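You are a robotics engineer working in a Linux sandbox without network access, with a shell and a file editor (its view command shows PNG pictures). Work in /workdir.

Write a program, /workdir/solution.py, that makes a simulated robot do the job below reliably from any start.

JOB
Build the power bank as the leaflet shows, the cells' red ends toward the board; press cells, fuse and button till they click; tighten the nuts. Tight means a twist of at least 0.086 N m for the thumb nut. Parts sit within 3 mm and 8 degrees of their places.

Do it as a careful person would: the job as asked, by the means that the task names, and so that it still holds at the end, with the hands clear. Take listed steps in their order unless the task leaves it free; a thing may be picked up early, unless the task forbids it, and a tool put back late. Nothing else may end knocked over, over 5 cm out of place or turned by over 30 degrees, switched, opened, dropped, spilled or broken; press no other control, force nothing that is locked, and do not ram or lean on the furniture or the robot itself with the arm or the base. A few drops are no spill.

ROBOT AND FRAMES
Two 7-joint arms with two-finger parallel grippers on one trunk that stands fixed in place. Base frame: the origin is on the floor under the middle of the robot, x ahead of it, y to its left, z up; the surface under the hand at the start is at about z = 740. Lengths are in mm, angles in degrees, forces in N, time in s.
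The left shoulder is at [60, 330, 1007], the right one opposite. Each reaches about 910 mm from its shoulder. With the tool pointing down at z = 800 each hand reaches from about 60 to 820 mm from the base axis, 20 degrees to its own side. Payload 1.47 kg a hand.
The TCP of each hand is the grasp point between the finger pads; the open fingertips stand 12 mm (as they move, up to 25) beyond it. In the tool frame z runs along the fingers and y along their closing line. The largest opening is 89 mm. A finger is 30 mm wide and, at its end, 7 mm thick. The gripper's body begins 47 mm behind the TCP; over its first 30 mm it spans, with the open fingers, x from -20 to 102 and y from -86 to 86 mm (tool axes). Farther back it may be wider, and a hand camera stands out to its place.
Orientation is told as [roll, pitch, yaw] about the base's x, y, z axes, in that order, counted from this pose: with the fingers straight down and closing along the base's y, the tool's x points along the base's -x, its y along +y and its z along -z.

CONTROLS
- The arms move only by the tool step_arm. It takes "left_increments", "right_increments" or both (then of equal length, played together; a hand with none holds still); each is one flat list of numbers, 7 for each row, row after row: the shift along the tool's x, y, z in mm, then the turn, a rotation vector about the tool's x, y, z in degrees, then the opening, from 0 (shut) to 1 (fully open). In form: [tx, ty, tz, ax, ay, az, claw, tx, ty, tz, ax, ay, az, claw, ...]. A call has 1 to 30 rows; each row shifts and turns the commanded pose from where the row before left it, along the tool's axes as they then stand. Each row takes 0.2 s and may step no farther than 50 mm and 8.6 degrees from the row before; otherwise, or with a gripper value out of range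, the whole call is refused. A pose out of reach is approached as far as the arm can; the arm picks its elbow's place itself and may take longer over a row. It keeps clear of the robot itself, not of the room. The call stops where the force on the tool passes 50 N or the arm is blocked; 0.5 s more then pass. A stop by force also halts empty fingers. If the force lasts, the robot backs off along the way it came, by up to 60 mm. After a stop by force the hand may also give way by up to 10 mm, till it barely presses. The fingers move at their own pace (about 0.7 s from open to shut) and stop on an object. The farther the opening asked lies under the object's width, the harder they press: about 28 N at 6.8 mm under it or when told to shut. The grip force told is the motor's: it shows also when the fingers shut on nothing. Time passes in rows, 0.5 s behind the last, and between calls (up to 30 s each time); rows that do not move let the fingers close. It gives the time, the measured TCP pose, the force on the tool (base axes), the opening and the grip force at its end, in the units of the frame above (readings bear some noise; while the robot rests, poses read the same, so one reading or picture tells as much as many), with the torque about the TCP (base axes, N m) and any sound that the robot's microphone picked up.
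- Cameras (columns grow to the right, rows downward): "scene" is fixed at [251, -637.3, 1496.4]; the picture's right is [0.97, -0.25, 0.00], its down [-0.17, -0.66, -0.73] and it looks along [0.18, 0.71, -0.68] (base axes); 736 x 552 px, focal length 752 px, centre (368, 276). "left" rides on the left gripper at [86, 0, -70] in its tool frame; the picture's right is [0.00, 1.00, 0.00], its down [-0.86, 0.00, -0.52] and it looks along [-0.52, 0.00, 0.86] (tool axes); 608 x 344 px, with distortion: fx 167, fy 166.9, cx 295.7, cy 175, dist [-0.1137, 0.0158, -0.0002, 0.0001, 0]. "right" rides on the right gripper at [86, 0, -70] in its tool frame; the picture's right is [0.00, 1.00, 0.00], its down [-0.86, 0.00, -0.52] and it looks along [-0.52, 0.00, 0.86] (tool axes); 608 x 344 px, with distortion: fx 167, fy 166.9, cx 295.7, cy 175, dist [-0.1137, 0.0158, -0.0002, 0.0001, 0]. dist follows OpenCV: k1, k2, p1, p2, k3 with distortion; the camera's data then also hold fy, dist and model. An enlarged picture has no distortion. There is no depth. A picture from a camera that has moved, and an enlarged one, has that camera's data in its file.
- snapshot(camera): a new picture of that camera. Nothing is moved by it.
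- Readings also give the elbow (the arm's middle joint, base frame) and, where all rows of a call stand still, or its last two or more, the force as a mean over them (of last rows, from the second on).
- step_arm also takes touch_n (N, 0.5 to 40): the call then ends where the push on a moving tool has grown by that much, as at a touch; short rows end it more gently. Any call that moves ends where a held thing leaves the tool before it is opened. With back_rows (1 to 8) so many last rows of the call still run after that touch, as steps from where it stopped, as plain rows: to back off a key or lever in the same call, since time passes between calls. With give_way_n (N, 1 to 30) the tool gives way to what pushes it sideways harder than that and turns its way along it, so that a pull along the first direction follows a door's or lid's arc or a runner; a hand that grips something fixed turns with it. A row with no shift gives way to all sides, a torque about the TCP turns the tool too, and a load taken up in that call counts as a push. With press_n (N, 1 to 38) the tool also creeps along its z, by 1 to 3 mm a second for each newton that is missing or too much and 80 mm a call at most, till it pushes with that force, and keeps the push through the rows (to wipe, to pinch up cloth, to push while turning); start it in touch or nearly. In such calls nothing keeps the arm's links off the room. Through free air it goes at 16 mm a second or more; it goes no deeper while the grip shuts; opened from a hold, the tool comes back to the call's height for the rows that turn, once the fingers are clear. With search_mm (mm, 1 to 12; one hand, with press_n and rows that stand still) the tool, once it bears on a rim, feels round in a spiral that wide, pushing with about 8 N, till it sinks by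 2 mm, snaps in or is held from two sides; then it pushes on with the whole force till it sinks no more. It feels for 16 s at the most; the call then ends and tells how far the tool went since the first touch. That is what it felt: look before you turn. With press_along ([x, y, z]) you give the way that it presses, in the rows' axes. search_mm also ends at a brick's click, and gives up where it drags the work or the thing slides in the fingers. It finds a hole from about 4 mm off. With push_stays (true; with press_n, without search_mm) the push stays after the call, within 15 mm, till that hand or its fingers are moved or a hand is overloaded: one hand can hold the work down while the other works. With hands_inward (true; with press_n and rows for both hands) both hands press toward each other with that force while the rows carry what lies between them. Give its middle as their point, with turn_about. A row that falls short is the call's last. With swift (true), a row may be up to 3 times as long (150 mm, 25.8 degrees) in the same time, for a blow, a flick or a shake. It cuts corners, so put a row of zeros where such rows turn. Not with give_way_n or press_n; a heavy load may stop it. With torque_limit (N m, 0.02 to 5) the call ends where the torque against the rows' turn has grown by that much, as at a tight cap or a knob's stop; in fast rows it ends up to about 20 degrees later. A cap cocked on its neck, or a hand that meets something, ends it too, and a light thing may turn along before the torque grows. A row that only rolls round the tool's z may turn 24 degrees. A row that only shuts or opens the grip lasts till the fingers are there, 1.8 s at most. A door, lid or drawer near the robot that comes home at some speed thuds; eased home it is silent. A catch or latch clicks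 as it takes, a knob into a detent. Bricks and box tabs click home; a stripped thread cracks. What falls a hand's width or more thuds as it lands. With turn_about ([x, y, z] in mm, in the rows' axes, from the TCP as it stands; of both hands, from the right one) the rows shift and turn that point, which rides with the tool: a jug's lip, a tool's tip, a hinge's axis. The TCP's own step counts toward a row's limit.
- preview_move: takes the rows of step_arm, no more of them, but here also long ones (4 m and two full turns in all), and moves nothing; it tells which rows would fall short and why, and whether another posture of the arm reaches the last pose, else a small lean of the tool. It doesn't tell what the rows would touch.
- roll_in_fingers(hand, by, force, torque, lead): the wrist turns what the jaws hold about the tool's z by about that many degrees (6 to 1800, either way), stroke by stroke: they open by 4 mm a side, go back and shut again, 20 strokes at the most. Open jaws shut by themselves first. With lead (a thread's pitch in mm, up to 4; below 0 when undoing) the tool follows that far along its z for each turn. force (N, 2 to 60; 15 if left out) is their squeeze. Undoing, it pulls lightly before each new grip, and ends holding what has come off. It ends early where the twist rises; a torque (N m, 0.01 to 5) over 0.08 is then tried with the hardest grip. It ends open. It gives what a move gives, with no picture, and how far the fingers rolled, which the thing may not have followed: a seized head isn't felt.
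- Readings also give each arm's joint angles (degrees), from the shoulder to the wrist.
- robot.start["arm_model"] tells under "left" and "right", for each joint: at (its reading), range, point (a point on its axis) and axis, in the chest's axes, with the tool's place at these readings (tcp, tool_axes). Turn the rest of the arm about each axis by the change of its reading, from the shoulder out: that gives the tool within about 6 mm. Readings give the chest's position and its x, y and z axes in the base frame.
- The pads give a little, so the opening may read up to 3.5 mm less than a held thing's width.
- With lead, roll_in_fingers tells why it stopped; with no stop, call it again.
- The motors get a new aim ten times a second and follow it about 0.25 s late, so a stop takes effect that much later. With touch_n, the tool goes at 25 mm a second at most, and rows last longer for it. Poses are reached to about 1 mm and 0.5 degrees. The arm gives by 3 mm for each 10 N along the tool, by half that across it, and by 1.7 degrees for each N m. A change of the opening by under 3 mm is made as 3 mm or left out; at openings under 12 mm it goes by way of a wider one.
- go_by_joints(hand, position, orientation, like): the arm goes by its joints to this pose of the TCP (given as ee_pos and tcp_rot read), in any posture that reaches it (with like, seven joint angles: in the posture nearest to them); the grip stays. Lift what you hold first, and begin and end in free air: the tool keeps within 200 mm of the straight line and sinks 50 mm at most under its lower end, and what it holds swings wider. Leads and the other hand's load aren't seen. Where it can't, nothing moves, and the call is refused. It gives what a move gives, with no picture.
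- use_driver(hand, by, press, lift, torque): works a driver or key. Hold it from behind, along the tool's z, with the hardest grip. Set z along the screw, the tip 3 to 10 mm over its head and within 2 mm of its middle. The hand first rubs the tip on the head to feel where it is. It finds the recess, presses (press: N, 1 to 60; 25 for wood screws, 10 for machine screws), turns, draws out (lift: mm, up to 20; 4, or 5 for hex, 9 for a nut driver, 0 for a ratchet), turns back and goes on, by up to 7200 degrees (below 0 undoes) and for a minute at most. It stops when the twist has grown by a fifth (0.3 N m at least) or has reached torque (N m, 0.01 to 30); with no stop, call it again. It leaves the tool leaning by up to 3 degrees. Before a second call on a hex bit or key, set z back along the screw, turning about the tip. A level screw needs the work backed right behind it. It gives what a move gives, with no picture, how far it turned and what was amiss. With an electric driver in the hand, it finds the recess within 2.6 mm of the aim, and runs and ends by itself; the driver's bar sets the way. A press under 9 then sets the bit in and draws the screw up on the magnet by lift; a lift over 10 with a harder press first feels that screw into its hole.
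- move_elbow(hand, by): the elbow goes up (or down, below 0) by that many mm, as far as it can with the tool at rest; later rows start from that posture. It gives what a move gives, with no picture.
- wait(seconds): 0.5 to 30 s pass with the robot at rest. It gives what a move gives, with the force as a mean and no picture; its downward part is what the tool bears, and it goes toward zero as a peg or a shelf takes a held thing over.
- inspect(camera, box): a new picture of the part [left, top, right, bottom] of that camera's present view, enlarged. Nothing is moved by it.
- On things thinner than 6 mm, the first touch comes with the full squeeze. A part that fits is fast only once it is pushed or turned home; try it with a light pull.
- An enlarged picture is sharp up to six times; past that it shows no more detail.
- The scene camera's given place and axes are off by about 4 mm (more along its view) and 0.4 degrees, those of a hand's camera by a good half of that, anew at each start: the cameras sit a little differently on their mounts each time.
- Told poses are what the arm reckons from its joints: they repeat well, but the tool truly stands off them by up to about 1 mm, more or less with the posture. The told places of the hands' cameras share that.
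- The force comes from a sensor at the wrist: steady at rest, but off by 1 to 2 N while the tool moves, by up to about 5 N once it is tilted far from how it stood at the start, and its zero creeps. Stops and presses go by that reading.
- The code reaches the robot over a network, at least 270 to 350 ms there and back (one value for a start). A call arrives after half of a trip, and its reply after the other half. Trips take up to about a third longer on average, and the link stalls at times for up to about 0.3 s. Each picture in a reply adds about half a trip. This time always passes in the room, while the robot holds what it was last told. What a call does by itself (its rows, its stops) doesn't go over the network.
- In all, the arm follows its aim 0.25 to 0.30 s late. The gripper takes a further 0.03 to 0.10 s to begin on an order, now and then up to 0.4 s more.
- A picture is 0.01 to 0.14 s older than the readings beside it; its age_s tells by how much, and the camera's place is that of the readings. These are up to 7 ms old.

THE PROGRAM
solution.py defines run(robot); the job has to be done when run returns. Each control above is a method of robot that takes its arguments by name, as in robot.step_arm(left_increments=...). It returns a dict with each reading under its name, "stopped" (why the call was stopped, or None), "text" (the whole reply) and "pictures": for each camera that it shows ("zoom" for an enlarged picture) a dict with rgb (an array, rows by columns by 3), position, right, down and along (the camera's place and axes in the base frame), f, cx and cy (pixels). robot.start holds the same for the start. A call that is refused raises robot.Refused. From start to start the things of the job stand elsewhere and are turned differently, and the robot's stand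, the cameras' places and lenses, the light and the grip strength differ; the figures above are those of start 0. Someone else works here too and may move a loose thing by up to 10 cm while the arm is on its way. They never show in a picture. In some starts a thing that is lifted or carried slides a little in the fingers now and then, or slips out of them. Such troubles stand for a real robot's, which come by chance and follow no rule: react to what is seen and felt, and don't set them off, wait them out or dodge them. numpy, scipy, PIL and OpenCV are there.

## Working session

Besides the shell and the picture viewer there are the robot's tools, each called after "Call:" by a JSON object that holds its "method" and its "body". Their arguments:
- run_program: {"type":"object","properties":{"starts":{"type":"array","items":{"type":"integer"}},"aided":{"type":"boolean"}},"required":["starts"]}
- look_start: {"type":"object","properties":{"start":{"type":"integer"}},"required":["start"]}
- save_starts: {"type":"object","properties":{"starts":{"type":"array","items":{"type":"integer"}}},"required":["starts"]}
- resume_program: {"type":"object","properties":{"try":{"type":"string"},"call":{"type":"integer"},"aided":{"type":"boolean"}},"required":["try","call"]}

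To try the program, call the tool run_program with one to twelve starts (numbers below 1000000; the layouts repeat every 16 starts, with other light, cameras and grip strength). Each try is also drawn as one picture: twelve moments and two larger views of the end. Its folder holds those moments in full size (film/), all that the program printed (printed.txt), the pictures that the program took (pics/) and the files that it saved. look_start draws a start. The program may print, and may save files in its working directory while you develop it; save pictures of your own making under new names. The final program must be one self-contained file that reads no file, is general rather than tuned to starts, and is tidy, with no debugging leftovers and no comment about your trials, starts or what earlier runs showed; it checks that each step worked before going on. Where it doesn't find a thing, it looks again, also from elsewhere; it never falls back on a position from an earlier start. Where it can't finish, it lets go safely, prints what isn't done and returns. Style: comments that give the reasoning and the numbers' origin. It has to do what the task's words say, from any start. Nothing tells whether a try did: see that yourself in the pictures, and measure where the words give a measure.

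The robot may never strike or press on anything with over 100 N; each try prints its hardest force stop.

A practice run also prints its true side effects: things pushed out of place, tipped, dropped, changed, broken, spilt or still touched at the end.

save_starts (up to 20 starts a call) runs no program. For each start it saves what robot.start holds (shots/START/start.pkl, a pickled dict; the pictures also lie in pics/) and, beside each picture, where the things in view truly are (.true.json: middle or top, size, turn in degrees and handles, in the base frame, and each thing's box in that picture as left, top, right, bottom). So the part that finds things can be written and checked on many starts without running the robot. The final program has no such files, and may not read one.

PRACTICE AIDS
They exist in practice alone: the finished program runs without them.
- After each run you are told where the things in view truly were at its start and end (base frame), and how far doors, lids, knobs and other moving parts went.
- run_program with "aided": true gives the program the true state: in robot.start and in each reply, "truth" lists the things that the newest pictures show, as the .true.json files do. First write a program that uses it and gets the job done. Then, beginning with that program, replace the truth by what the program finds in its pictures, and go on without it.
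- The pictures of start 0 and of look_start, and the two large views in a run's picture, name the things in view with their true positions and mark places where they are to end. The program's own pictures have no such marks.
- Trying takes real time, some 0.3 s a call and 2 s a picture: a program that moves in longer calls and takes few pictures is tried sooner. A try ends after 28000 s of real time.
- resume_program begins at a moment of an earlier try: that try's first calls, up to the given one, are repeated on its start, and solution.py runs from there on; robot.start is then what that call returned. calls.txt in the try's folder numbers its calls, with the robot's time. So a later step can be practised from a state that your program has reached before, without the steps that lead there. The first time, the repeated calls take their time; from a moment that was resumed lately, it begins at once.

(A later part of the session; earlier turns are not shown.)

```bash
cd /workdir; cat sol/06_bench.py; sed -n 1,300p sol/07_job.py
```

```text
# ---------------------------------------------------------------- the bench

def square(middle, half):
    return np.array(middle) + [(x, y, 0) for x in (-half, half) for y in (-half, half)]


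class Bench:
    """What views from high up tell: the table's edges, the leaflet's foot, free places and likely parts."""
    LOW, HIGH = (160, -400), (860, 400)  # all that the arms reach in front of the robot

    def __init__(self, views):
        self.views, self.leads = views, {}
        self.plan = plan = Plan(views, self.LOW, self.HIGH, TABLE_Z, 2)
        table = cv2.medianBlur((plan.layer("table") > 0.5).astype(np.uint8), 3)
        self.room = cv2.distanceTransform(table, cv2.DIST_L2, 3) * plan.step
        count, labels, stats, _ = cv2.connectedComponentsWithStats((self.room > 6).astype(np.uint8))
        if count < 2:
            raise Stuck("the table is not in view")
        areas = stats[1:, cv2.CC_STAT_AREA]
        wide = np.isin(labels, 1 + np.flatnonzero(areas > 0.1 * areas.max())).astype(np.uint8)
        self.top = cv2.fillConvexPoly(np.zeros(table.shape, np.float32), cv2.convexHull(cv2.findNonZero(wide)), 1)
        self.last_x = self.LOW[0] + plan.step * (len(table) - table[::-1].argmax(0))  # where the table is last seen

    def case_guess(self):
        """The case is the long grey thing on a wooden jig."""
        pattern = [Patch("grey", 1, 216, 50), Patch("grey", -1, 224, 56, border=8), Patch("wood", 0.5, 224, 56, border=6)]
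        found = Plan(self.views, self.LOW, self.HIGH, TABLE_Z + 20, 3).match(pattern, 0.9, 250)
        return at(*found[0][1][:2], TABLE_Z, found[0][2] - 90) if found else None

    def leaflet_foot(self, case):
        ys = self.LOW[1] + self.plan.step * np.arange(len(self.last_x))
        return np.percentile(self.last_x[np.abs(ys - case[1, 3]) < 200], 10)

    def on_table(self, points):
        return self.plan.read(self.top, points) > 0.5

    def leads_for(self, kind):
        """Where such parts seem to lie. The list is kept, so that a lead is followed only once."""
        if kind.name not in self.leads:
            found = []
            for _, T, _ in sightings(kind, self.views, self.LOW, self.HIGH, TABLE_Z, 2, 0.45):
                if self.on_table(square(T[:3, 3], 8)).any() and all(span(T[:3, 3], p) > 15 for p in found):
                    found.append(T[:3, 3])
            if kind.model is PLATE:  # they share their colour with the circuit board
                found.sort(key=lambda p: any(span(p, board) < 38 for board in self.leads_for(BOARDS)[:1]))
            self.leads[kind.name] = found
        return self.leads[kind.name]


class Relief:
    """How high things stand round a part, told from their colours in a view from above."""
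    HEIGHTS = {"table": 0, "wood": 7.2, "black": 8, "brass": 12, "orange": 12, "red": 20, "blue": 20, "clear": 20, "green": 28}
    UNKNOWN = 40

    def __init__(self, view, kind, T, bench, table_z, built):
        self.plan = plan = Plan([view], T[:2, 3] - 90, T[:2, 3] + 90, table_z, 1)
        shares = np.array([plan.layer(t) for t in self.HEIGHTS] + [np.full(plan.known.shape, 0.4)])
        heights = np.array([*self.HEIGHTS.values(), self.UNKNOWN], np.float32)[shares.argmax(0)]
        places = np.stack(np.meshgrid(*(np.arange(n) + low for n, low in zip(heights.shape, plan.low)), indexing="ij"), -1)
        heights[~bench.on_table(places) | ~plan.known] = 0
        itself = cv2.dilate(silhouette(kind.model, T, view).astype(np.uint8), np.ones((5, 5), np.uint8))
        heights[sample(itself, plan.pixels[0]) > 0] = 0
        heights = cv2.morphologyEx(heights, cv2.MORPH_OPEN, np.ones((3, 3), np.uint8))  # blended colours along edges
        broad = cv2.morphologyEx(heights, cv2.MORPH_OPEN, np.ones((9, 9), np.uint8))
        heights[(heights == self.UNKNOWN) & (broad < self.UNKNOWN)] = 12  # screw heads and highlights
        # The power bank is known better from its models than from its colours.
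        solids = [carry(P, np.vstack([s.corners(s.bottom), s.corners(s.top)])) for model, P in built for s in model.solids]
        for corners in sorted(solids, key=lambda c: c[:, 2].max()):
            hull = cv2.convexHull(np.round((corners[:, :2] - plan.low)[:, ::-1] * 16).astype(np.int32))
            cv2.fillConvexPoly(heights, hull, float(corners[:, 2].max() - table_z), shift=4)
        self.heights = heights + table_z

    def overlap(self, points):
        """How many of these points lie under the surface of something."""
        rows, columns = np.clip(np.round(points[:, :2] - self.plan.low).astype(int), 0, len(self.heights) - 2).T
        heights = self.heights[rows, columns]
        return int(((heights > points[:, 2]) & (heights > self.plan.z + 1)).sum())


@cache
def finger_soles(width, opening, margin):
    """Points, 1.5 mm apart, on the undersides of the fingers and on the way that they close along."""
    points, inner = [], width / 2 + 1
    for rise, thickness in ((0, 7.5), (8, 9), (17, 16), (38, 40)):
        outer = opening / 2 + thickness + margin
        ys = np.linspace(inner, outer, int((outer - inner) / 1.5) + 2)
        points += [(x, side * y, fingertip(width) - rise)
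                   for x in np.linspace(-15 - margin, 15 + margin, 21) for y in ys for side in (-1, 1)]
        inner = outer
    return np.array(points)


# ---------------------------------------------------------------- the job

# The outermost points of the gripper and its camera, in the tool's frame.
HAND = np.array([(x, side * y, z) for x, y, z in ((108, 28, -47), (20, 86, -47), (-20, 86, -47), (15, 22, 25), (-15, 22, 25))
                 for side in (-1, 1)], float)


@dataclass
class Grasp:
    cost: float
    arm: Arm
    grip: Grip
    tool: np.ndarray
    opening: float
    part: np.ndarray  # the part's pose, out of its symmetric ones, that the grip refers to


def squared(pose_in_hand, grip):
    """A part's pose between the pads once they have centred and aligned it."""
    across = pose_in_hand[:3, :3] @ grip.across
    return pose(pose_in_hand[:3, 3] * [1, 0, 1], swivel(across, Y * np.sign(across[1])) @ pose_in_hand[:3, :3])


class Job:
    def __init__(self, robot):
        self.arms = [Arm(robot, "right"), Arm(robot, "left")]
        self.robot, self.done, self.surveys = robot, [], 0
        self.bench, self.leaflet_x = None, np.inf
        self.hints = []   # places to look at first for the present step's part
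        self.failed = []  # tool poses at which the fingers met something
        self.fast = set()  # steps whose part has clicked or come tight

    def other(self, arm):
        return self.arms[arm is self.arms[0]]

    def intrusion(self, T):
        """How far the hand comes too near to the leaflet, which leans back by 31 degrees from its foot."""
        points = carry(T, HAND)
        return max(0.0, (points[:, 0] - (self.leaflet_x - 8 + 0.55 * (points[:, 2] - TABLE_Z))).max())

    def strain(self, arm, T):
        return np.inf if self.intrusion(T) else arm.strain(T)

    def go(self, arm, goal, opening=None):
        self.other(arm).park()
        arm.travel(goal, opening)

    def built(self, arm, but=None):
        """The models of what has been put together so far, with their poses."""
        things = [(CASE, arm.case)] + [(step.kind.model, arm.case @ step.seat) for step in self.done]
        return [thing for thing in things if thing[0] is not but]

    # ------------------------------------------------------------ getting to know the place

    def survey(self):
        """Maps the bench from high up; each time from another place, as glare and shadows depend on it."""
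        x, views = (500, 400, 590)[self.surveys % 3], []
        self.surveys += 1
        for arm in self.arms:
            arm.rise()
        for arm in sorted(self.arms, key=lambda a: a.parked):
            arm.travel(tool_at(x, 200 * arm.side, 1040, 90 * arm.side), OPEN)
        for arm in self.arms:
            own = [arm.eye.look([(a, b * arm.side, TABLE_Z) for a in xs for b in ys])
                   for xs in ((160, 520), (500, 860)) for ys in ((-10, 200), (190, 400))]
            if arm.eye.table_colour is None:
                arm.eye.table_colour = table_colour(own)
            views += own
        self.bench = Bench(views)

    def find_kit(self):
        for _ in range(3):
            self.survey()
            case = self.bench.case_guess()
            if case is not None:
                self.leaflet_x = self.bench.leaflet_foot(case)
                note("case", case[:3, 3], "leaflet", self.leaflet_x)  # dev
                for arm in self.arms:
                    case = self.calibrate(arm, case)
                return
        raise Stuck("the case was not found")

    def calibrate(self, arm, case):
        """Corrects the arm's camera from four sides of the case, and feels how high the case's rim is."""
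        views = []
        for roll, height in ((-120, 165), (-40, 95), (40, 165), (120, 95))[::1 if arm.joints[6] < 0 else -1]:
            heading = bearing(case[:3, 3] - arm.shoulder)
            self.go(arm, tool_at(*case[:2, 3], TABLE_Z + height, heading + arm.side * (roll + 180)), OPEN)
            views.append(arm.eye.look(square(carry(case, (0, 0, 20)), 60)))
        fits = [[find_case(case @ at(yaw=yaw), view, 9) for view in views] for yaw in (0, 180)]
        fits = max(fits, key=lambda both: sum(fit.match for fit in both))  # which end is the board's
        middle = np.mean([fit.pose[:3, 3] for fit in fits], 0)
        case = at(*middle[:2], TABLE_Z, bearing(sum(fit.pose[:3, 0] for fit in fits)))
        note("cal fits", [round(f.match, 2) for f in fits], case[:3, 3], bearing(case[:3, 0]))  # dev
        rim = carry(case, (-26.5, 24, RIM + fingertip(0)))
        touch = min((tool_at(*rim, bearing(case[:3, 0]) + yaw) for yaw in (0, 180)), key=arm.strain)
        arm.travel(arm.above(touch), 0)
        if not arm.feel(raised(touch, -5), 11):
            raise Stuck("the case is not where it was seen")
        arm.table_z = TABLE_Z + arm.tool[2, 3] - rim[2]
        arm.rise()
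        arm.case = calibrate(arm.eye, views, raised(case, arm.table_z - TABLE_Z))
        note("calibrated", arm.hand, arm.table_z, six(arm.eye.correction), six(arm.case))  # dev
        return case

    # ------------------------------------------------------------ finding a part and a way to grip it

    def look_down(self, kind, point, arms):
        """Two views: one from straight above, for the room round a part, and one from aside, for depth and free of glare."""
        height, half = (190, 125) if kind is COVERS else (115, 62)
        options = []
        for arm, yaw, short in product(arms, range(0, 360, 15), (0, 40, 80)):
            over = tool_at(*point[:2], TABLE_Z + height, yaw)
            T = at(*(-short * unit(arm.wrist(over) * [1, 1, 0]))) @ over @ at(x=-86)  # the camera rides 86 mm aside
            cost = self.strain(arm, T) + 0.3 * arm.parked + 3 * arm.shortfall(over).any() + short / 20
            for rank, aside in enumerate((at(x=86), at(30, 85), at(30, -85))):
                options.append((cost + self.strain(arm, T @ aside) + 0.2 * ((rank - self.surveys + 1) % 3), arm, T, aside))
        cost, arm, T, aside = min(options, key=lambda o: o[0])
        views = []
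        for goal in (T, T @ aside) if cost < np.inf else ():
            self.go(arm, goal, OPEN)
            views.append(arm.eye.look(square((*point[:2], TABLE_Z), half)))
        return arm, views

    def spot(self, step, point, arms):
        """Looks for a loose part near the point; gives the arm that saw it, its pose and the views, or None."""
        kind = step.kind
        arm, views = self.look_down(kind, point, arms)
        built, seat = self.built(arm), arm.case @ step.seat
        seen = [view.behind(built) for view in views]
        fits = parts_near(kind, point, seen, arm.table_z)
        if seen and span(point, seat[:3, 3]) < 25:
            fits = sorted([near_seat(kind, seat, seen, arm.table_z), *fits],
                          key=lambda fit: span(fit.pose[:3, 3], point) / 100 - fit.match)
        for fit in fits:
            for view in seen: note("spot", kind.name, six(fit.pose), fit.match, view=view, fits=[(kind.shown(fit.pose), fit.pose)])  # dev
            if fit.pose[0, 3] < self.leaflet_x - 5 and genuine(kind, fit, seen, arm.table_z, built):
                return arm, fit.pose, views
        return None

    def locate(self, step):
        """Follows the hints and then the map's leads; when they run out, maps the bench anew."""
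        case, last = self.arms[0].case, None
        for fresh in range(4):
            if fresh:
                self.survey()
            leads = self.bench.leads_for(step.kind)
            leads[:] = sorted((p for p in leads if p[0] < self.leaflet_x - 5), key=lambda p: over_case(case, p, 6))
            if last is not None and leads:  # most likely it is the one nearest to where it was missed
                leads.insert(0, leads.pop(int(np.argmin([span(p, last) for p in leads[:4]]))))
            if last is not None and over_case(case, last, 20):  # the map shows little of what has fallen in there
                self.hints = [last]
            for _ in range(len(self.hints) + min(len(leads), 5)):
                point = self.hints.pop() if self.hints else leads.pop(0)
                found = self.spot(step, point, self.arms)
                if found:
                    leads[:] = [p for p in leads if span(p, found[1][:3, 3]) > 15]
                    return found
                last = point if last is None else last
                if not fresh:
                    break
        raise Stuck(f"no {step.kind.name} was found")

    def seat_strain(self, arm, step, hold):
        """The least strain with which a part that is held so goes into its seat, and its turn there."""
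        tools = [(step.seat @ S @ hold, S) for S in step.kind.symmetries()]
        return min(((self.strain(arm, arm.case @ T) if abs(T[0, 3]) < step.widest else np.inf, S) for T, S in tools),
                   key=lambda o: o[0])

    def grasps(self, step, T, arms):
        """All grasps that the arms can do on a part at T, with their costs, obstacles aside."""
        kind = step.kind
        for grip in kind.grips:
            parts = [T @ S for S in kind.symmetries()]
            upward = [P[2, :3] @ grip.up for P in parts]
            parts = [P for P, up in zip(parts, upward) if up > max(0.75, max(upward) - 1e-3 - (1 - max(upward)) * (grip.up[2] > 0))]
            for arm in arms if parts else []:
                for hold, cost in grip.holds():
                    if grip.use == "seat":
                        cost += self.seat_strain(arm, step, hold)[0]
                    elif grip.then and grip.then.use == "seat":
                        cost += min(self.seat_strain(self.other(arm), step, h)[0] for h, _ in grip.then.holds())
                    # Any grip will do to shift a part to where a better one can be had.
                    use = "shift" if cost == np.inf else grip.use
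                    cost = (0.5 if cost == np.inf else cost) + 4 * (use == "shift")
                    for P in parts:
                        tool, lean = self.leaning(arm, P, hold, grip.width)
                        total = cost + self.strain(arm, tool) + lean
                        if total < np.inf and (use == "shift" or not lean):
                            yield Grasp(total, arm, replace(grip, use=use), tool, 0, P)

    def leaning(self, arm, part, hold, width):
        """Out of an upright tool's range, or near the leaflet, it leans about the part. Gives its pose and a cost."""
        tool, tip = part @ hold, fingertip(width)
        shift = arm.shortfall(tool) - 2.3 * self.intrusion(tool) * X  # the wrist gives way 2.3 times as far as the hand
        if not 0 < np.linalg.norm(shift) < 100:
            return tool, 0.0
        angle = np.degrees(np.arcsin((np.linalg.norm(shift) + 3) / (WRIST + tip)))
        pivot = at(x=np.clip(inverse(hold)[0, 3], -13, 13), z=tip)
        leant = nudged(tool @ pivot, np.array([0, 0, 0, *(angle * unit(np.cross(UP, shift)))])) @ inverse(pivot)
        corners = [(x, y, tip) for x in (-15, 15) for y in (-width / 2 - 10, width / 2 + 10)]
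        leant = raised(leant, max(0.0, arm.table_z + 0.5 - carry(leant, corners)[:, 2].min()))
        lost = carry(leant @ pivot, [(0, -width / 2, 0), (0, width / 2, 0)])[:, 2].max() - (tool @ pivot)[2, 3]
        return leant, 0.1 + angle / 20 + 0.7 * lost  # a finger that stays higher has less of the part to hold

    def plan(self, step, T, relief, arms, present):
        """The best grasp that leaves the fingers clear of what lies round the part."""
        best = None
        for grasp in sorted(self.grasps(step, T, arms), key=lambda g: g.cost):
            if best and grasp.cost > best.cost:
                break
            grasp.cost += 0.6 * (grasp.arm is not present)
            grasp.cost += 6 * sum(span(F[:3, 3], grasp.tool[:3, 3]) < 5 and abs(F[:3, 0] @ grasp.tool[:3, 0]) > 0.97
                                  for F in self.failed)
            for gap, tight in ((4.5, 0), (2.8, 0.4), (1.6, 1.0)):
                opening = max(grasp.grip.width + 2 * gap, 12.5)  # narrower openings are reached by way of a wide one
                hits, near = (relief.overlap(carry(grasp.tool, finger_soles(grasp.grip.width, opening, margin)))
                              for margin in (0, 2))
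                cost = grasp.cost + tight + min(near, 20) / 25 + (5 + hits / 10 if hits > 3 else hits / 2)
                if best is None or cost < best.cost:
                    best = replace(grasp, cost=cost, opening=opening)
        if best is None:
            raise Setback("it lies so that no hand can take it")
        note("plan", best.arm.hand, best.grip.use, best.cost, best.opening, best.tool[:3, 3], tool_yaw(best.tool), relief=(relief, best))  # dev
        return best

    def aim_at(self, step, arm, T, views):
        """Brings a hand over the part that was seen at T. Gives the grasp, measured from three places at least."""
        def best_grasp(arms):
            return self.plan(step, T, Relief(views[0], kind, T, self.bench, arm.table_z, self.built(arm)), arms, arm)

        kind = step.kind
        grasp = best_grasp(self.arms)
        if grasp.arm is not arm:
            arm, T, views = self.spot(step, T[:3, 3], [grasp.arm]) or (grasp.arm, T, views)
            grasp = best_grasp([arm])
        for _ in range(3):
            hover = self.hover(arm, grasp.tool)
            self.go(arm, hover, grasp.opening)
            views = views[:2] + [arm.eye.look(np.vstack([carry(T, kind.model.corners), square(T[:3, 3], 30)]))]
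            seen = [view.behind(self.built(arm)) for view in views]
            T = measure(kind, T, seen, arm.table_z).pose
            # The told poses differ a little from posture to posture, and the part may just have been moved:
            # so the last view has the last word.
            fit = refine(kind.shown(T), T, seen[-1:], (1, 1, 0.05, 0.05, 0.05, 0.3))
            note("measure", six(T), six(fit.pose), fit.match, colour_share(kind, fit.pose, seen[-1:]), view=seen[-1], fits=[(kind.shown(T), fit.pose)])  # dev
            if fit.match < 0.25 or (fit.match < 0.6 and colour_share(kind, fit.pose, seen[-1:]) < 0.3):
                raise Setback("it is no longer where it was")
            T = fit.pose
            grasp = best_grasp([arm])
            off = inverse(hover) @ self.hover(arm, grasp.tool)
            if span(off[:3, 3], (0, 0)) < 13 and np.linalg.norm(rotation_vector(off[:3, :3])) < 32:
                break
        return grasp

    @staticmethod
    def hover(arm, tool):
        return backed(tool, max(CARRY_Z - arm.lowest(tool), 35) / -tool[2, 2])

    # ------------------------------------------------------------ handling a part

    def take(self, kind, grasp):
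        arm = grasp.arm
        if abs(grasp.opening - arm.asked) > 0.1:
            arm.grip(OPEN if abs(grasp.opening - arm.asked) < 3.2 and grasp.opening > 60 else grasp.opening + 8)
            arm.grip(grasp.opening)
        way = arm.left(grasp.tool)
        arm.follow(between(arm.aim, backed(grasp.tool, way - 4), 10))
        left = arm.feel(grasp.tool, 4)
        if left > 1.8:
            self.failed.append(grasp.tool)
            raise Setback("the fingers met something on the way down")
        if left:
            arm.move(backed(arm.tool, 1.0))
        self.close(arm, kind, grasp.grip, grasp.part)
        arm.move(self.hover(arm, arm.aim), 20)

    @staticmethod
    def close(arm, kind, grip, T):
        arm.grip(0)
        # The pads give a little, and a part that is only shifted may turn between them.
        if not grip.width - min(7 if grip.use == "shift" else 3.5, grip.width / 2) < arm.opening < grip.width + 2:
            arm.grip(max(grip.width, arm.opening) + 9)
            raise Setback("the fingers did not close on it as they should")
        arm.held = Held(kind.model, squared(inverse(arm.tool) @ T, grip))

    def set_down(self, arm, step):
        """Lays the held part on a free place, turned so that a hand can go on with it from there."""
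        kind, plan = step.kind, self.bench.plan
        flat = kind.level(pose(arm.aim[:3, 3], swivel(arm.aim[:3, 2], -UP) @ arm.aim[:3, :3]) @ arm.held.pose)
        flat[2, 3] += arm.table_z - kind.foot(flat)
        places = np.array([plan.place(*index) for index in np.argwhere(self.bench.room[::5, ::5] > 22) * 5])
        half = max(np.ptp(kind.model.corners[:, 0]) / 2 - 8, 0)
        options = []
        for yaw in range(0, 360, 20):
            along = half * (turn(z=yaw) @ flat[:3, 0])
            room = np.min([plan.read(self.bench.room, places + t * along) for t in (-1, 0, 1)], 0)
            merit = np.minimum(room, 45) - np.hypot(places[:, 0] - 430, places[:, 1]) / 20
            options += [(merit[i], pose((*places[i, :2], flat[2, 3]), turn(z=yaw) @ flat[:3, :3])) for i in merit.argsort()[-12:]]
        places = [T for _, T in sorted(options, key=lambda o: -o[0]) if self.strain(arm, T @ inverse(arm.held.pose)) < 1]
```

```bash
cd /workdir; sed -n 301,610p sol/07_job.py
```

```text
        if not places:
            raise Stuck(f"there is no free place for the {kind.name}")
        T = next((T for T in places if any(g.grip.use != "shift" and g.cost < 1.5 for g in self.grasps(step, T, self.arms))),
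                 places[0])
        tool = T @ inverse(arm.held.pose)
        note("set down", six(T))  # dev
        self.go(arm, self.hover(arm, tool))
        arm.feel(backed(tool, -3), 12)
        arm.grip(max(arm.opening + 8, 12.5))
        arm.move(self.hover(arm, arm.aim), 20)
        self.hints = [T[:3, 3]]

    def hand_over(self, giver, step, grip):
        """Gives a part a quarter turn: the hands meet at a right angle, each leaning by 45 degrees."""
        kind, taker, side = step.kind, self.other(giver), giver.side
        x = giver.case[0, 3]
        place = np.array([x + (75 if x < 480 else -75), 0, TABLE_Z + 120])  # beside the case, in case it should fall
        part = pose(place, frame((0, side, -1), (0, -side, -1)) @ giver.held.pose[:3, :3])
        giver.travel(part @ inverse(giver.held.pose))
        part = giver.tool @ giver.held.pose
        options = [(taker.strain(part @ S @ hold) + (self.seat_strain(taker, step, hold)[0] if grip.use == "seat" else 0),
                    S, hold) for S in kind.symmetries() for hold, _ in grip.holds()
                   if carry(S, grip.up) @ grip.up > 0.99 and abs(carry(S, grip.across) @ grip.across) > 0.99]
        _, S, hold = min(options, key=lambda o: o[0])
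        part, views = part @ S, []
        for stand_off in (at(-35, 0, -65), at(0, 0, -20)):
            goal = part @ hold @ stand_off
            taker.follow(between(taker.aim, goal, 20) + [goal]) if views else taker.travel(goal, grip.width + 12)
            views.append(taker.eye.look(part[:3, 3] + 25 * np.vstack([np.eye(3), -np.eye(3)]))
                         .behind([(fingers(giver.opening), giver.tool @ at(z=-1))]))
        axes = giver.tool[:3, :3]
        T, _ = search(kind.model, around(part, (3, 3, 3, 0, 0, 0), (0.75,) * 6, axes), views, 0.8)
        fit = refine(kind.model, T, views, (2, 2, 2, 0.7, 3, 0.7), part, axes)
        note("offered", six(inverse(part) @ fit.pose), fit.match, view=views[0], fits=[(kind.model, fit.pose)])  # dev
        note("offered", view=views[1], fits=[(kind.model, fit.pose)])  # dev
        if fit.match < 0.25:
            raise Setback("it was not seen in the other hand")
        goal = fit.pose @ hold
        taker.move(backed(goal, 12))
        if taker.feel(goal, 6) > 2:
            raise Setback("the second hand met something")
        self.close(taker, kind, grip, fit.pose)
        giver.grip(giver.opening + 12)
        giver.move(backed(giver.aim, 60))
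        giver.park()
        return taker

    # ------------------------------------------------------------ seating a part

    def sight(self, arm, step, view):
        """The step's seat as this view shows it. The case has play in its jig, so it is measured each time."""
        seat = arm.case @ step.seat
        if step.kind is NUTS:  # the cover hides the case, but the studs stand out
            stud = pose((*seat[:2, 3], arm.case[2, 3]), arm.tool[:3, :3] @ DOWN)
            T, _ = search(STUD, around(stud, (3, 3, 0, 0, 0, 0), (0.3,) * 6), [view], 0.4)
            fit = refine(STUD, T, [view], (3, 3, 0.1, 0.1, 0.1, 0.1), stud, windows=(0.6, 0.4, 0.3))
            seat[:2, 3] = fit.pose[:2, 3]
            model = STUD  # dev
        elif step.kind in (FUSES, CAPS):  # the board has play on its pegs
            board, view = arm.case @ BOARD_SEAT, view.behind(self.built(arm, BOARD))
            T, _ = search(BOARD, around(board, (2.5, 2.5, 0, 0, 0, 2), (0.5, 0.5, 1, 1, 1, 1)), [view], 0.6)
            fit = refine(BOARD, T, [view], (3, 3, 0.3, 0.1, 0.1, 2), board)
            seat = fit.pose @ inverse(BOARD_SEAT) @ step.seat
            model = BOARD  # dev
        else:
            fit = find_case(arm.case, view.behind(self.built(arm, CASE)))
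            arm.case = fit.pose if fit.match > 0.3 else arm.case
            seat = arm.case @ step.seat
            model = CASE  # dev
        note("sight", six(fit.pose), fit.match, fit.spread[:3], view=view if model is STUD else view.behind(self.built(arm, model)), fits=[(model, fit.pose)])  # dev
        if fit.match < 0.3:
            raise Setback("its seat could not be made out")
        return seat

    def beside_case(self, arm, goal):
        """A place level with goal but over the table, so that what slips on the way there does not fall into the case."""
        here, there = (carry(inverse(arm.case), T[:3, 3]) for T in (arm.aim, goal))
        ways = [at(*(arm.case[:3, 0] * (x - there[0]))) @ goal for x in np.copysign(65, here[0]) * np.array([1, -1])]
        return next((T for T in ways if self.strain(arm, T) < np.inf), goal)

    def look_in(self, arm, step, S):
        """One view shows both the held part and its seat. Gives the tool's pose that brings them together."""
        kind, held = step.kind, arm.held
        seat = arm.case @ step.seat @ S
        goal = arm.above(seat @ inverse(held.pose), CARRY_Z + 12 * (kind is NUTS))
        if kind is COVERS:  # it would hide the case
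            goal = at(*(75 * seat[:2, 1])) @ goal
        elif not over_case(arm.case, arm.aim[:3, 3], 45):
            self.go(arm, self.beside_case(arm, goal))
        self.go(arm, goal)
        points = np.vstack([square(seat[:3, 3], 105 if kind is COVERS else 12 if kind is NUTS else 30),
                            carry(arm.tool @ held.pose, kind.model.corners)])
        view = arm.eye.look(points)
        # Across the pads it lies where they are, and along them where it was gripped; it may have slid down.
        T, axes = view.tool @ held.pose, view.tool[:3, :3]
        slid, _ = search(kind.model, around(T, (0, 0.5, 6, 0, 0, 0), (0.5,) * 6, axes), [view], 0.6)
        fit = refine(kind.model, slid, [view], (0.6 if kind is COVERS else 0.2, 0.3, 2, 0.03, 0.1, 0.03), T, axes)
        note("in hand", six(held.pose), six(inverse(view.tool) @ fit.pose), fit.match, view=view, fits=[(kind.model, fit.pose)])  # dev
        if fit.match < 0.2:
            raise Setback("it has turned in the fingers")
        held.pose = inverse(view.tool) @ fit.pose
        return self.sight(arm, step, view.behind([(kind.model, view.tool @ held.pose)])) @ S @ inverse(held.pose)

    def put_in(self, arm, step):
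        """Lowers the held part into its seat; where it catches, looks again and tries a little aside."""
        kind, arm.clicked = step.kind, False
        hold = inverse(arm.held.pose)
        S = self.seat_strain(arm, step, hold)[1]
        if kind is NUTS:  # with the wrist wound up for a long first stroke
            S = min(kind.symmetries(), key=lambda S: abs(arm.roll(arm.case @ step.seat @ S @ hold) - 120 * arm.side))
        for aside in ((0, 0), (0, 0), (0.7, 0), (-0.7, 0), (0, 0.7), (0, -0.7), (1.4, 0), (-1.4, 0)):
            home = self.look_in(arm, step, S) @ at(*aside)
            end = raised(home, max(-2.0, arm.case[2, 3] + step.lowest_tip + fingertip(arm.opening) - home[2, 3]))
            arm.follow(between(arm.aim, raised(home, arm.left(home) - 4), 20))
            arm.feel(end, kind.slack + 10)
            note("lowered", arm.left(home), (inverse(home) @ arm.tool)[:3, 3])  # dev
            if kind is NUTS and arm.left(home) > kind.slack:  # it stands on the stud's tip
                arm.press(6, search_mm=2)
            if min(arm.left(home), arm.left(end)) > (1.0 if step.lowest_tip else kind.slack):
                continue
            if kind is FUSES:
                self.lean_with_board(arm)
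            # The fuse and the cap would topple if they were let go before they are in.
            if kind not in (FUSES, CAPS) or self.click(arm, step) or (kind is FUSES and -5 < arm.left(home) < 2.5):
                return home @ arm.held.pose
        raise Setback("it would not go into its seat")

    @staticmethod
    def lean_with_board(arm):
        """Follows the board as it tips, so that the fuse stays in line with its holder."""
        hinge = arm.case @ BOARD_HINGE
        arm.follow([hinge @ pose(axes=turn(y=angle)) @ inverse(hinge) @ arm.aim for angle in np.linspace(2, BOARD_TIP, 5)])

    def click(self, arm, step):
        """Pushes harder and harder till the part clicks, then eases off. Tells whether it did."""
        for force in step.kind.forces:
            if not arm.clicked:
                arm.press(force)
        arm.press(2)
        if arm.clicked:
            self.fast.add(step)
        return arm.clicked

    def over_seat(self, arm, point):
        """The tool at this point, closing across the case, whichever way round is nearer."""
        return min((tool_at(*point, bearing(arm.case[:3, 0]) + yaw) for yaw in (-90, 90)),
                   key=lambda T: arm.strain(T) + abs(wrap(tool_yaw(T) - tool_yaw(arm.aim))) / 90)

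    def push(self, arm, step, T):
        """Pushes a part that lies in its seat home with the shut fingertips; if it won't go, a little further along."""
        height = carry(T, step.kind.model.corners)[:, 2].max() + fingertip(0)
        top = self.over_seat(arm, (*(T[:2, 3] - step.inset * arm.case[:2, 0]), height))
        arm.follow(between(arm.aim, raised(arm.aim, max(1.0, 35 - arm.left(top))), 14))
        arm.grip(0)
        for along in (0, 6, -6):
            arm.move(raised(top @ at(x=along), 12 if along else arm.left(top) - 2))
            if arm.feel(raised(top @ at(x=along), -4), 11) > step.kind.slack + 4:
                break
            if self.click(arm, step):
                return
        raise Setback("it did not click")

    def tighten(self, arm, step):
        """A margin over the 0.086 N m asked. The thread is M4, 0.7 mm a turn, so six turns take the nut home."""
        if arm.held:  # till its thread has caught, it falls off as soon as it is let go
            arm.press(4, [arm.aim @ at(yaw=angle) for angle in range(8, 241, 8)])
        arm.held = None
        for _ in range(2):
            reply = self.robot.roll_in_fingers(hand=arm.hand, by=1500, lead=0.7, torque=0.12)
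            arm.read(reply)
            arm.aim, arm.asked = arm.tool, arm.opening
            if reply["stopped"]:
                if "torque asked" in reply["stopped"]:
                    return self.fast.add(step)
                break
        raise Setback("it did not come tight")

    def check(self, arm, step):
        """Looks whether the part sits where it belongs."""
        kind, seat = step.kind, arm.case @ step.seat
        arm.asked = OPEN if kind is COVERS else arm.asked
        arm.rise()
        arm.travel(arm.above(tool_at(*seat[:3, 3], tool_yaw(arm.aim)), CARRY_Z + 15), OPEN)
        view = arm.eye.look(square(seat[:3, 3], 105 if kind is COVERS else 35))
        if kind not in (COVERS, NUTS):
            seat = self.sight(arm, step, view.behind([(kind.model, seat)]))
        view = view.behind(self.built(arm))
        T, _ = search(kind.model, around(seat, (2, 2, 0, 0, 0, 2), (0.5, 0.5, 1, 1, 1, 1)), [view], 0.6)
        fit = refine(kind.model, T, [view], (2, 2, 0.3, 0.5, 0.5, 2), seat)
        note("check", six(inverse(seat) @ fit.pose), fit.match, colour_share(kind, fit.pose, [view]), view=view, fits=[(kind.model, fit.pose)])  # dev
        if fit.match < 0.25 or span(fit.pose[:3, 3], seat[:3, 3]) > (3.5 if kind is NUTS else 2.5):
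            raise Setback("it does not sit right")

    # ------------------------------------------------------------ going through the leaflet

    def seat_under(self, arm, kind, T):
        """The open step, if any, in whose seat a part at T lies: it may have been left there or fallen into it."""
        for step in STEPS:
            if step.kind.model is kind.model and step not in self.done:
                highest = kind.slack if kind.forces or kind is NUTS else 2
                for off in (inverse(arm.case @ step.seat @ S) @ T for S in kind.symmetries()):
                    if (span(off[:3, 3], (0, 0)) < 3 and -3 < off[2, 3] < highest
                            and np.linalg.norm(rotation_vector(off[:3, :3])) < 7 + 180 / 24 * (kind.axis is not None)):
                        return step
        return None

    def finish_in_place(self, arm, step, T):
        """Makes a part fast that was found in its seat."""
        if step not in self.fast and (step.kind.forces or step.kind is NUTS):
            tool = self.over_seat(arm, T[:3, 3])
            arm.travel(arm.above(tool), 25)
            arm.clicked = False
            if step.kind is NUTS:
                arm.feel(raised(tool, fingertip(25) - 2.5), 5)
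                self.tighten(arm, step)
            else:
                self.push(arm, step, T)

    def advance(self, step):
        """One round of work: the step's part is fitted, or else laid where a better grip on it can be had."""
        kind = step.kind
        arm, T, views = self.locate(step)
        self.hints = [T[:3, 3]]
        own = self.seat_under(arm, kind, T)
        if own:
            note("found in seat", STEPS.index(own))  # dev
            self.finish_in_place(arm, own, T)
            return self.done.append(own)
        grasp = self.aim_at(step, arm, T, views)
        self.take(kind, grasp)
        arm, use = grasp.arm, grasp.grip.use
        if use == "turn":
            arm, use = self.hand_over(arm, step, grasp.grip.then), grasp.grip.then.use
        if use == "shift":
            return self.set_down(arm, step)
        T = self.put_in(arm, step)
        self.hints = [T[:3, 3]]
        if kind is NUTS:
            self.tighten(arm, step)
        else:
            arm.grip(max(arm.opening + (10 if kind is COVERS else 5.5), 12.5))
        if kind is CELLS:  # the fingers are too thick to reach down beside it
            self.push(arm, step, T)
        if kind.forces and step not in self.fast:
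            raise Setback("it did not click")
        self.check(arm, step)
        self.done.append(step)

    def let_go(self, step):
        """After a setback: hands apart and up, and what they still hold laid down."""
        for arm in self.arms:
            if arm.held and arm.opening < 1:
                arm.held = None
            if arm.aim[2, 2] > -0.8 and not arm.held:
                arm.move(backed(arm.aim, 50))
            arm.rise()
        for arm in self.arms:
            if arm.held:
                self.set_down(arm, step)

    def do(self, step):
        self.hints, self.failed, setback = [], [], False
        for _ in range(10):
            try:
                if setback:
                    self.let_go(step)
                    setback = False
                self.advance(step)
                if step in self.done:
                    return
            except Setback as trouble:
                print(f"{step.kind.name}: {trouble}")
                note("SETBACK", trouble); dev_setback()  # dev
                setback = True
                if isinstance(trouble, Dropped):
                    self.hints = [trouble.place]
        raise Stuck(f"the {step.kind.name} could not be fitted")

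    def open_steps(self):
        return [step for step in STEPS if step not in self.done]

    def build(self):
        self.find_kit()
        while self.open_steps():
            checkpoint(self)  # dev
            self.do(self.open_steps()[0])

    def withdraw(self):
        for step in self.open_steps()[:1]:
            self.let_go(step)
        for arm in sorted(self.arms, key=lambda a: a.aim[2, 3]):
            arm.park()


def run(robot):
    robot = Recorder(robot)  # dev
    job = Job(robot)
    restore(job)  # dev
    for work in (job.build, job.withdraw):
        try:
            work()
        except (Stuck, Setback, robot.Refused) as trouble:
            print(f"Stopped: {trouble}.")
    missing = ", ".join(step.kind.name for step in job.open_steps())
    print(f"Not done: {missing}." if missing else "The power bank is built.")
```

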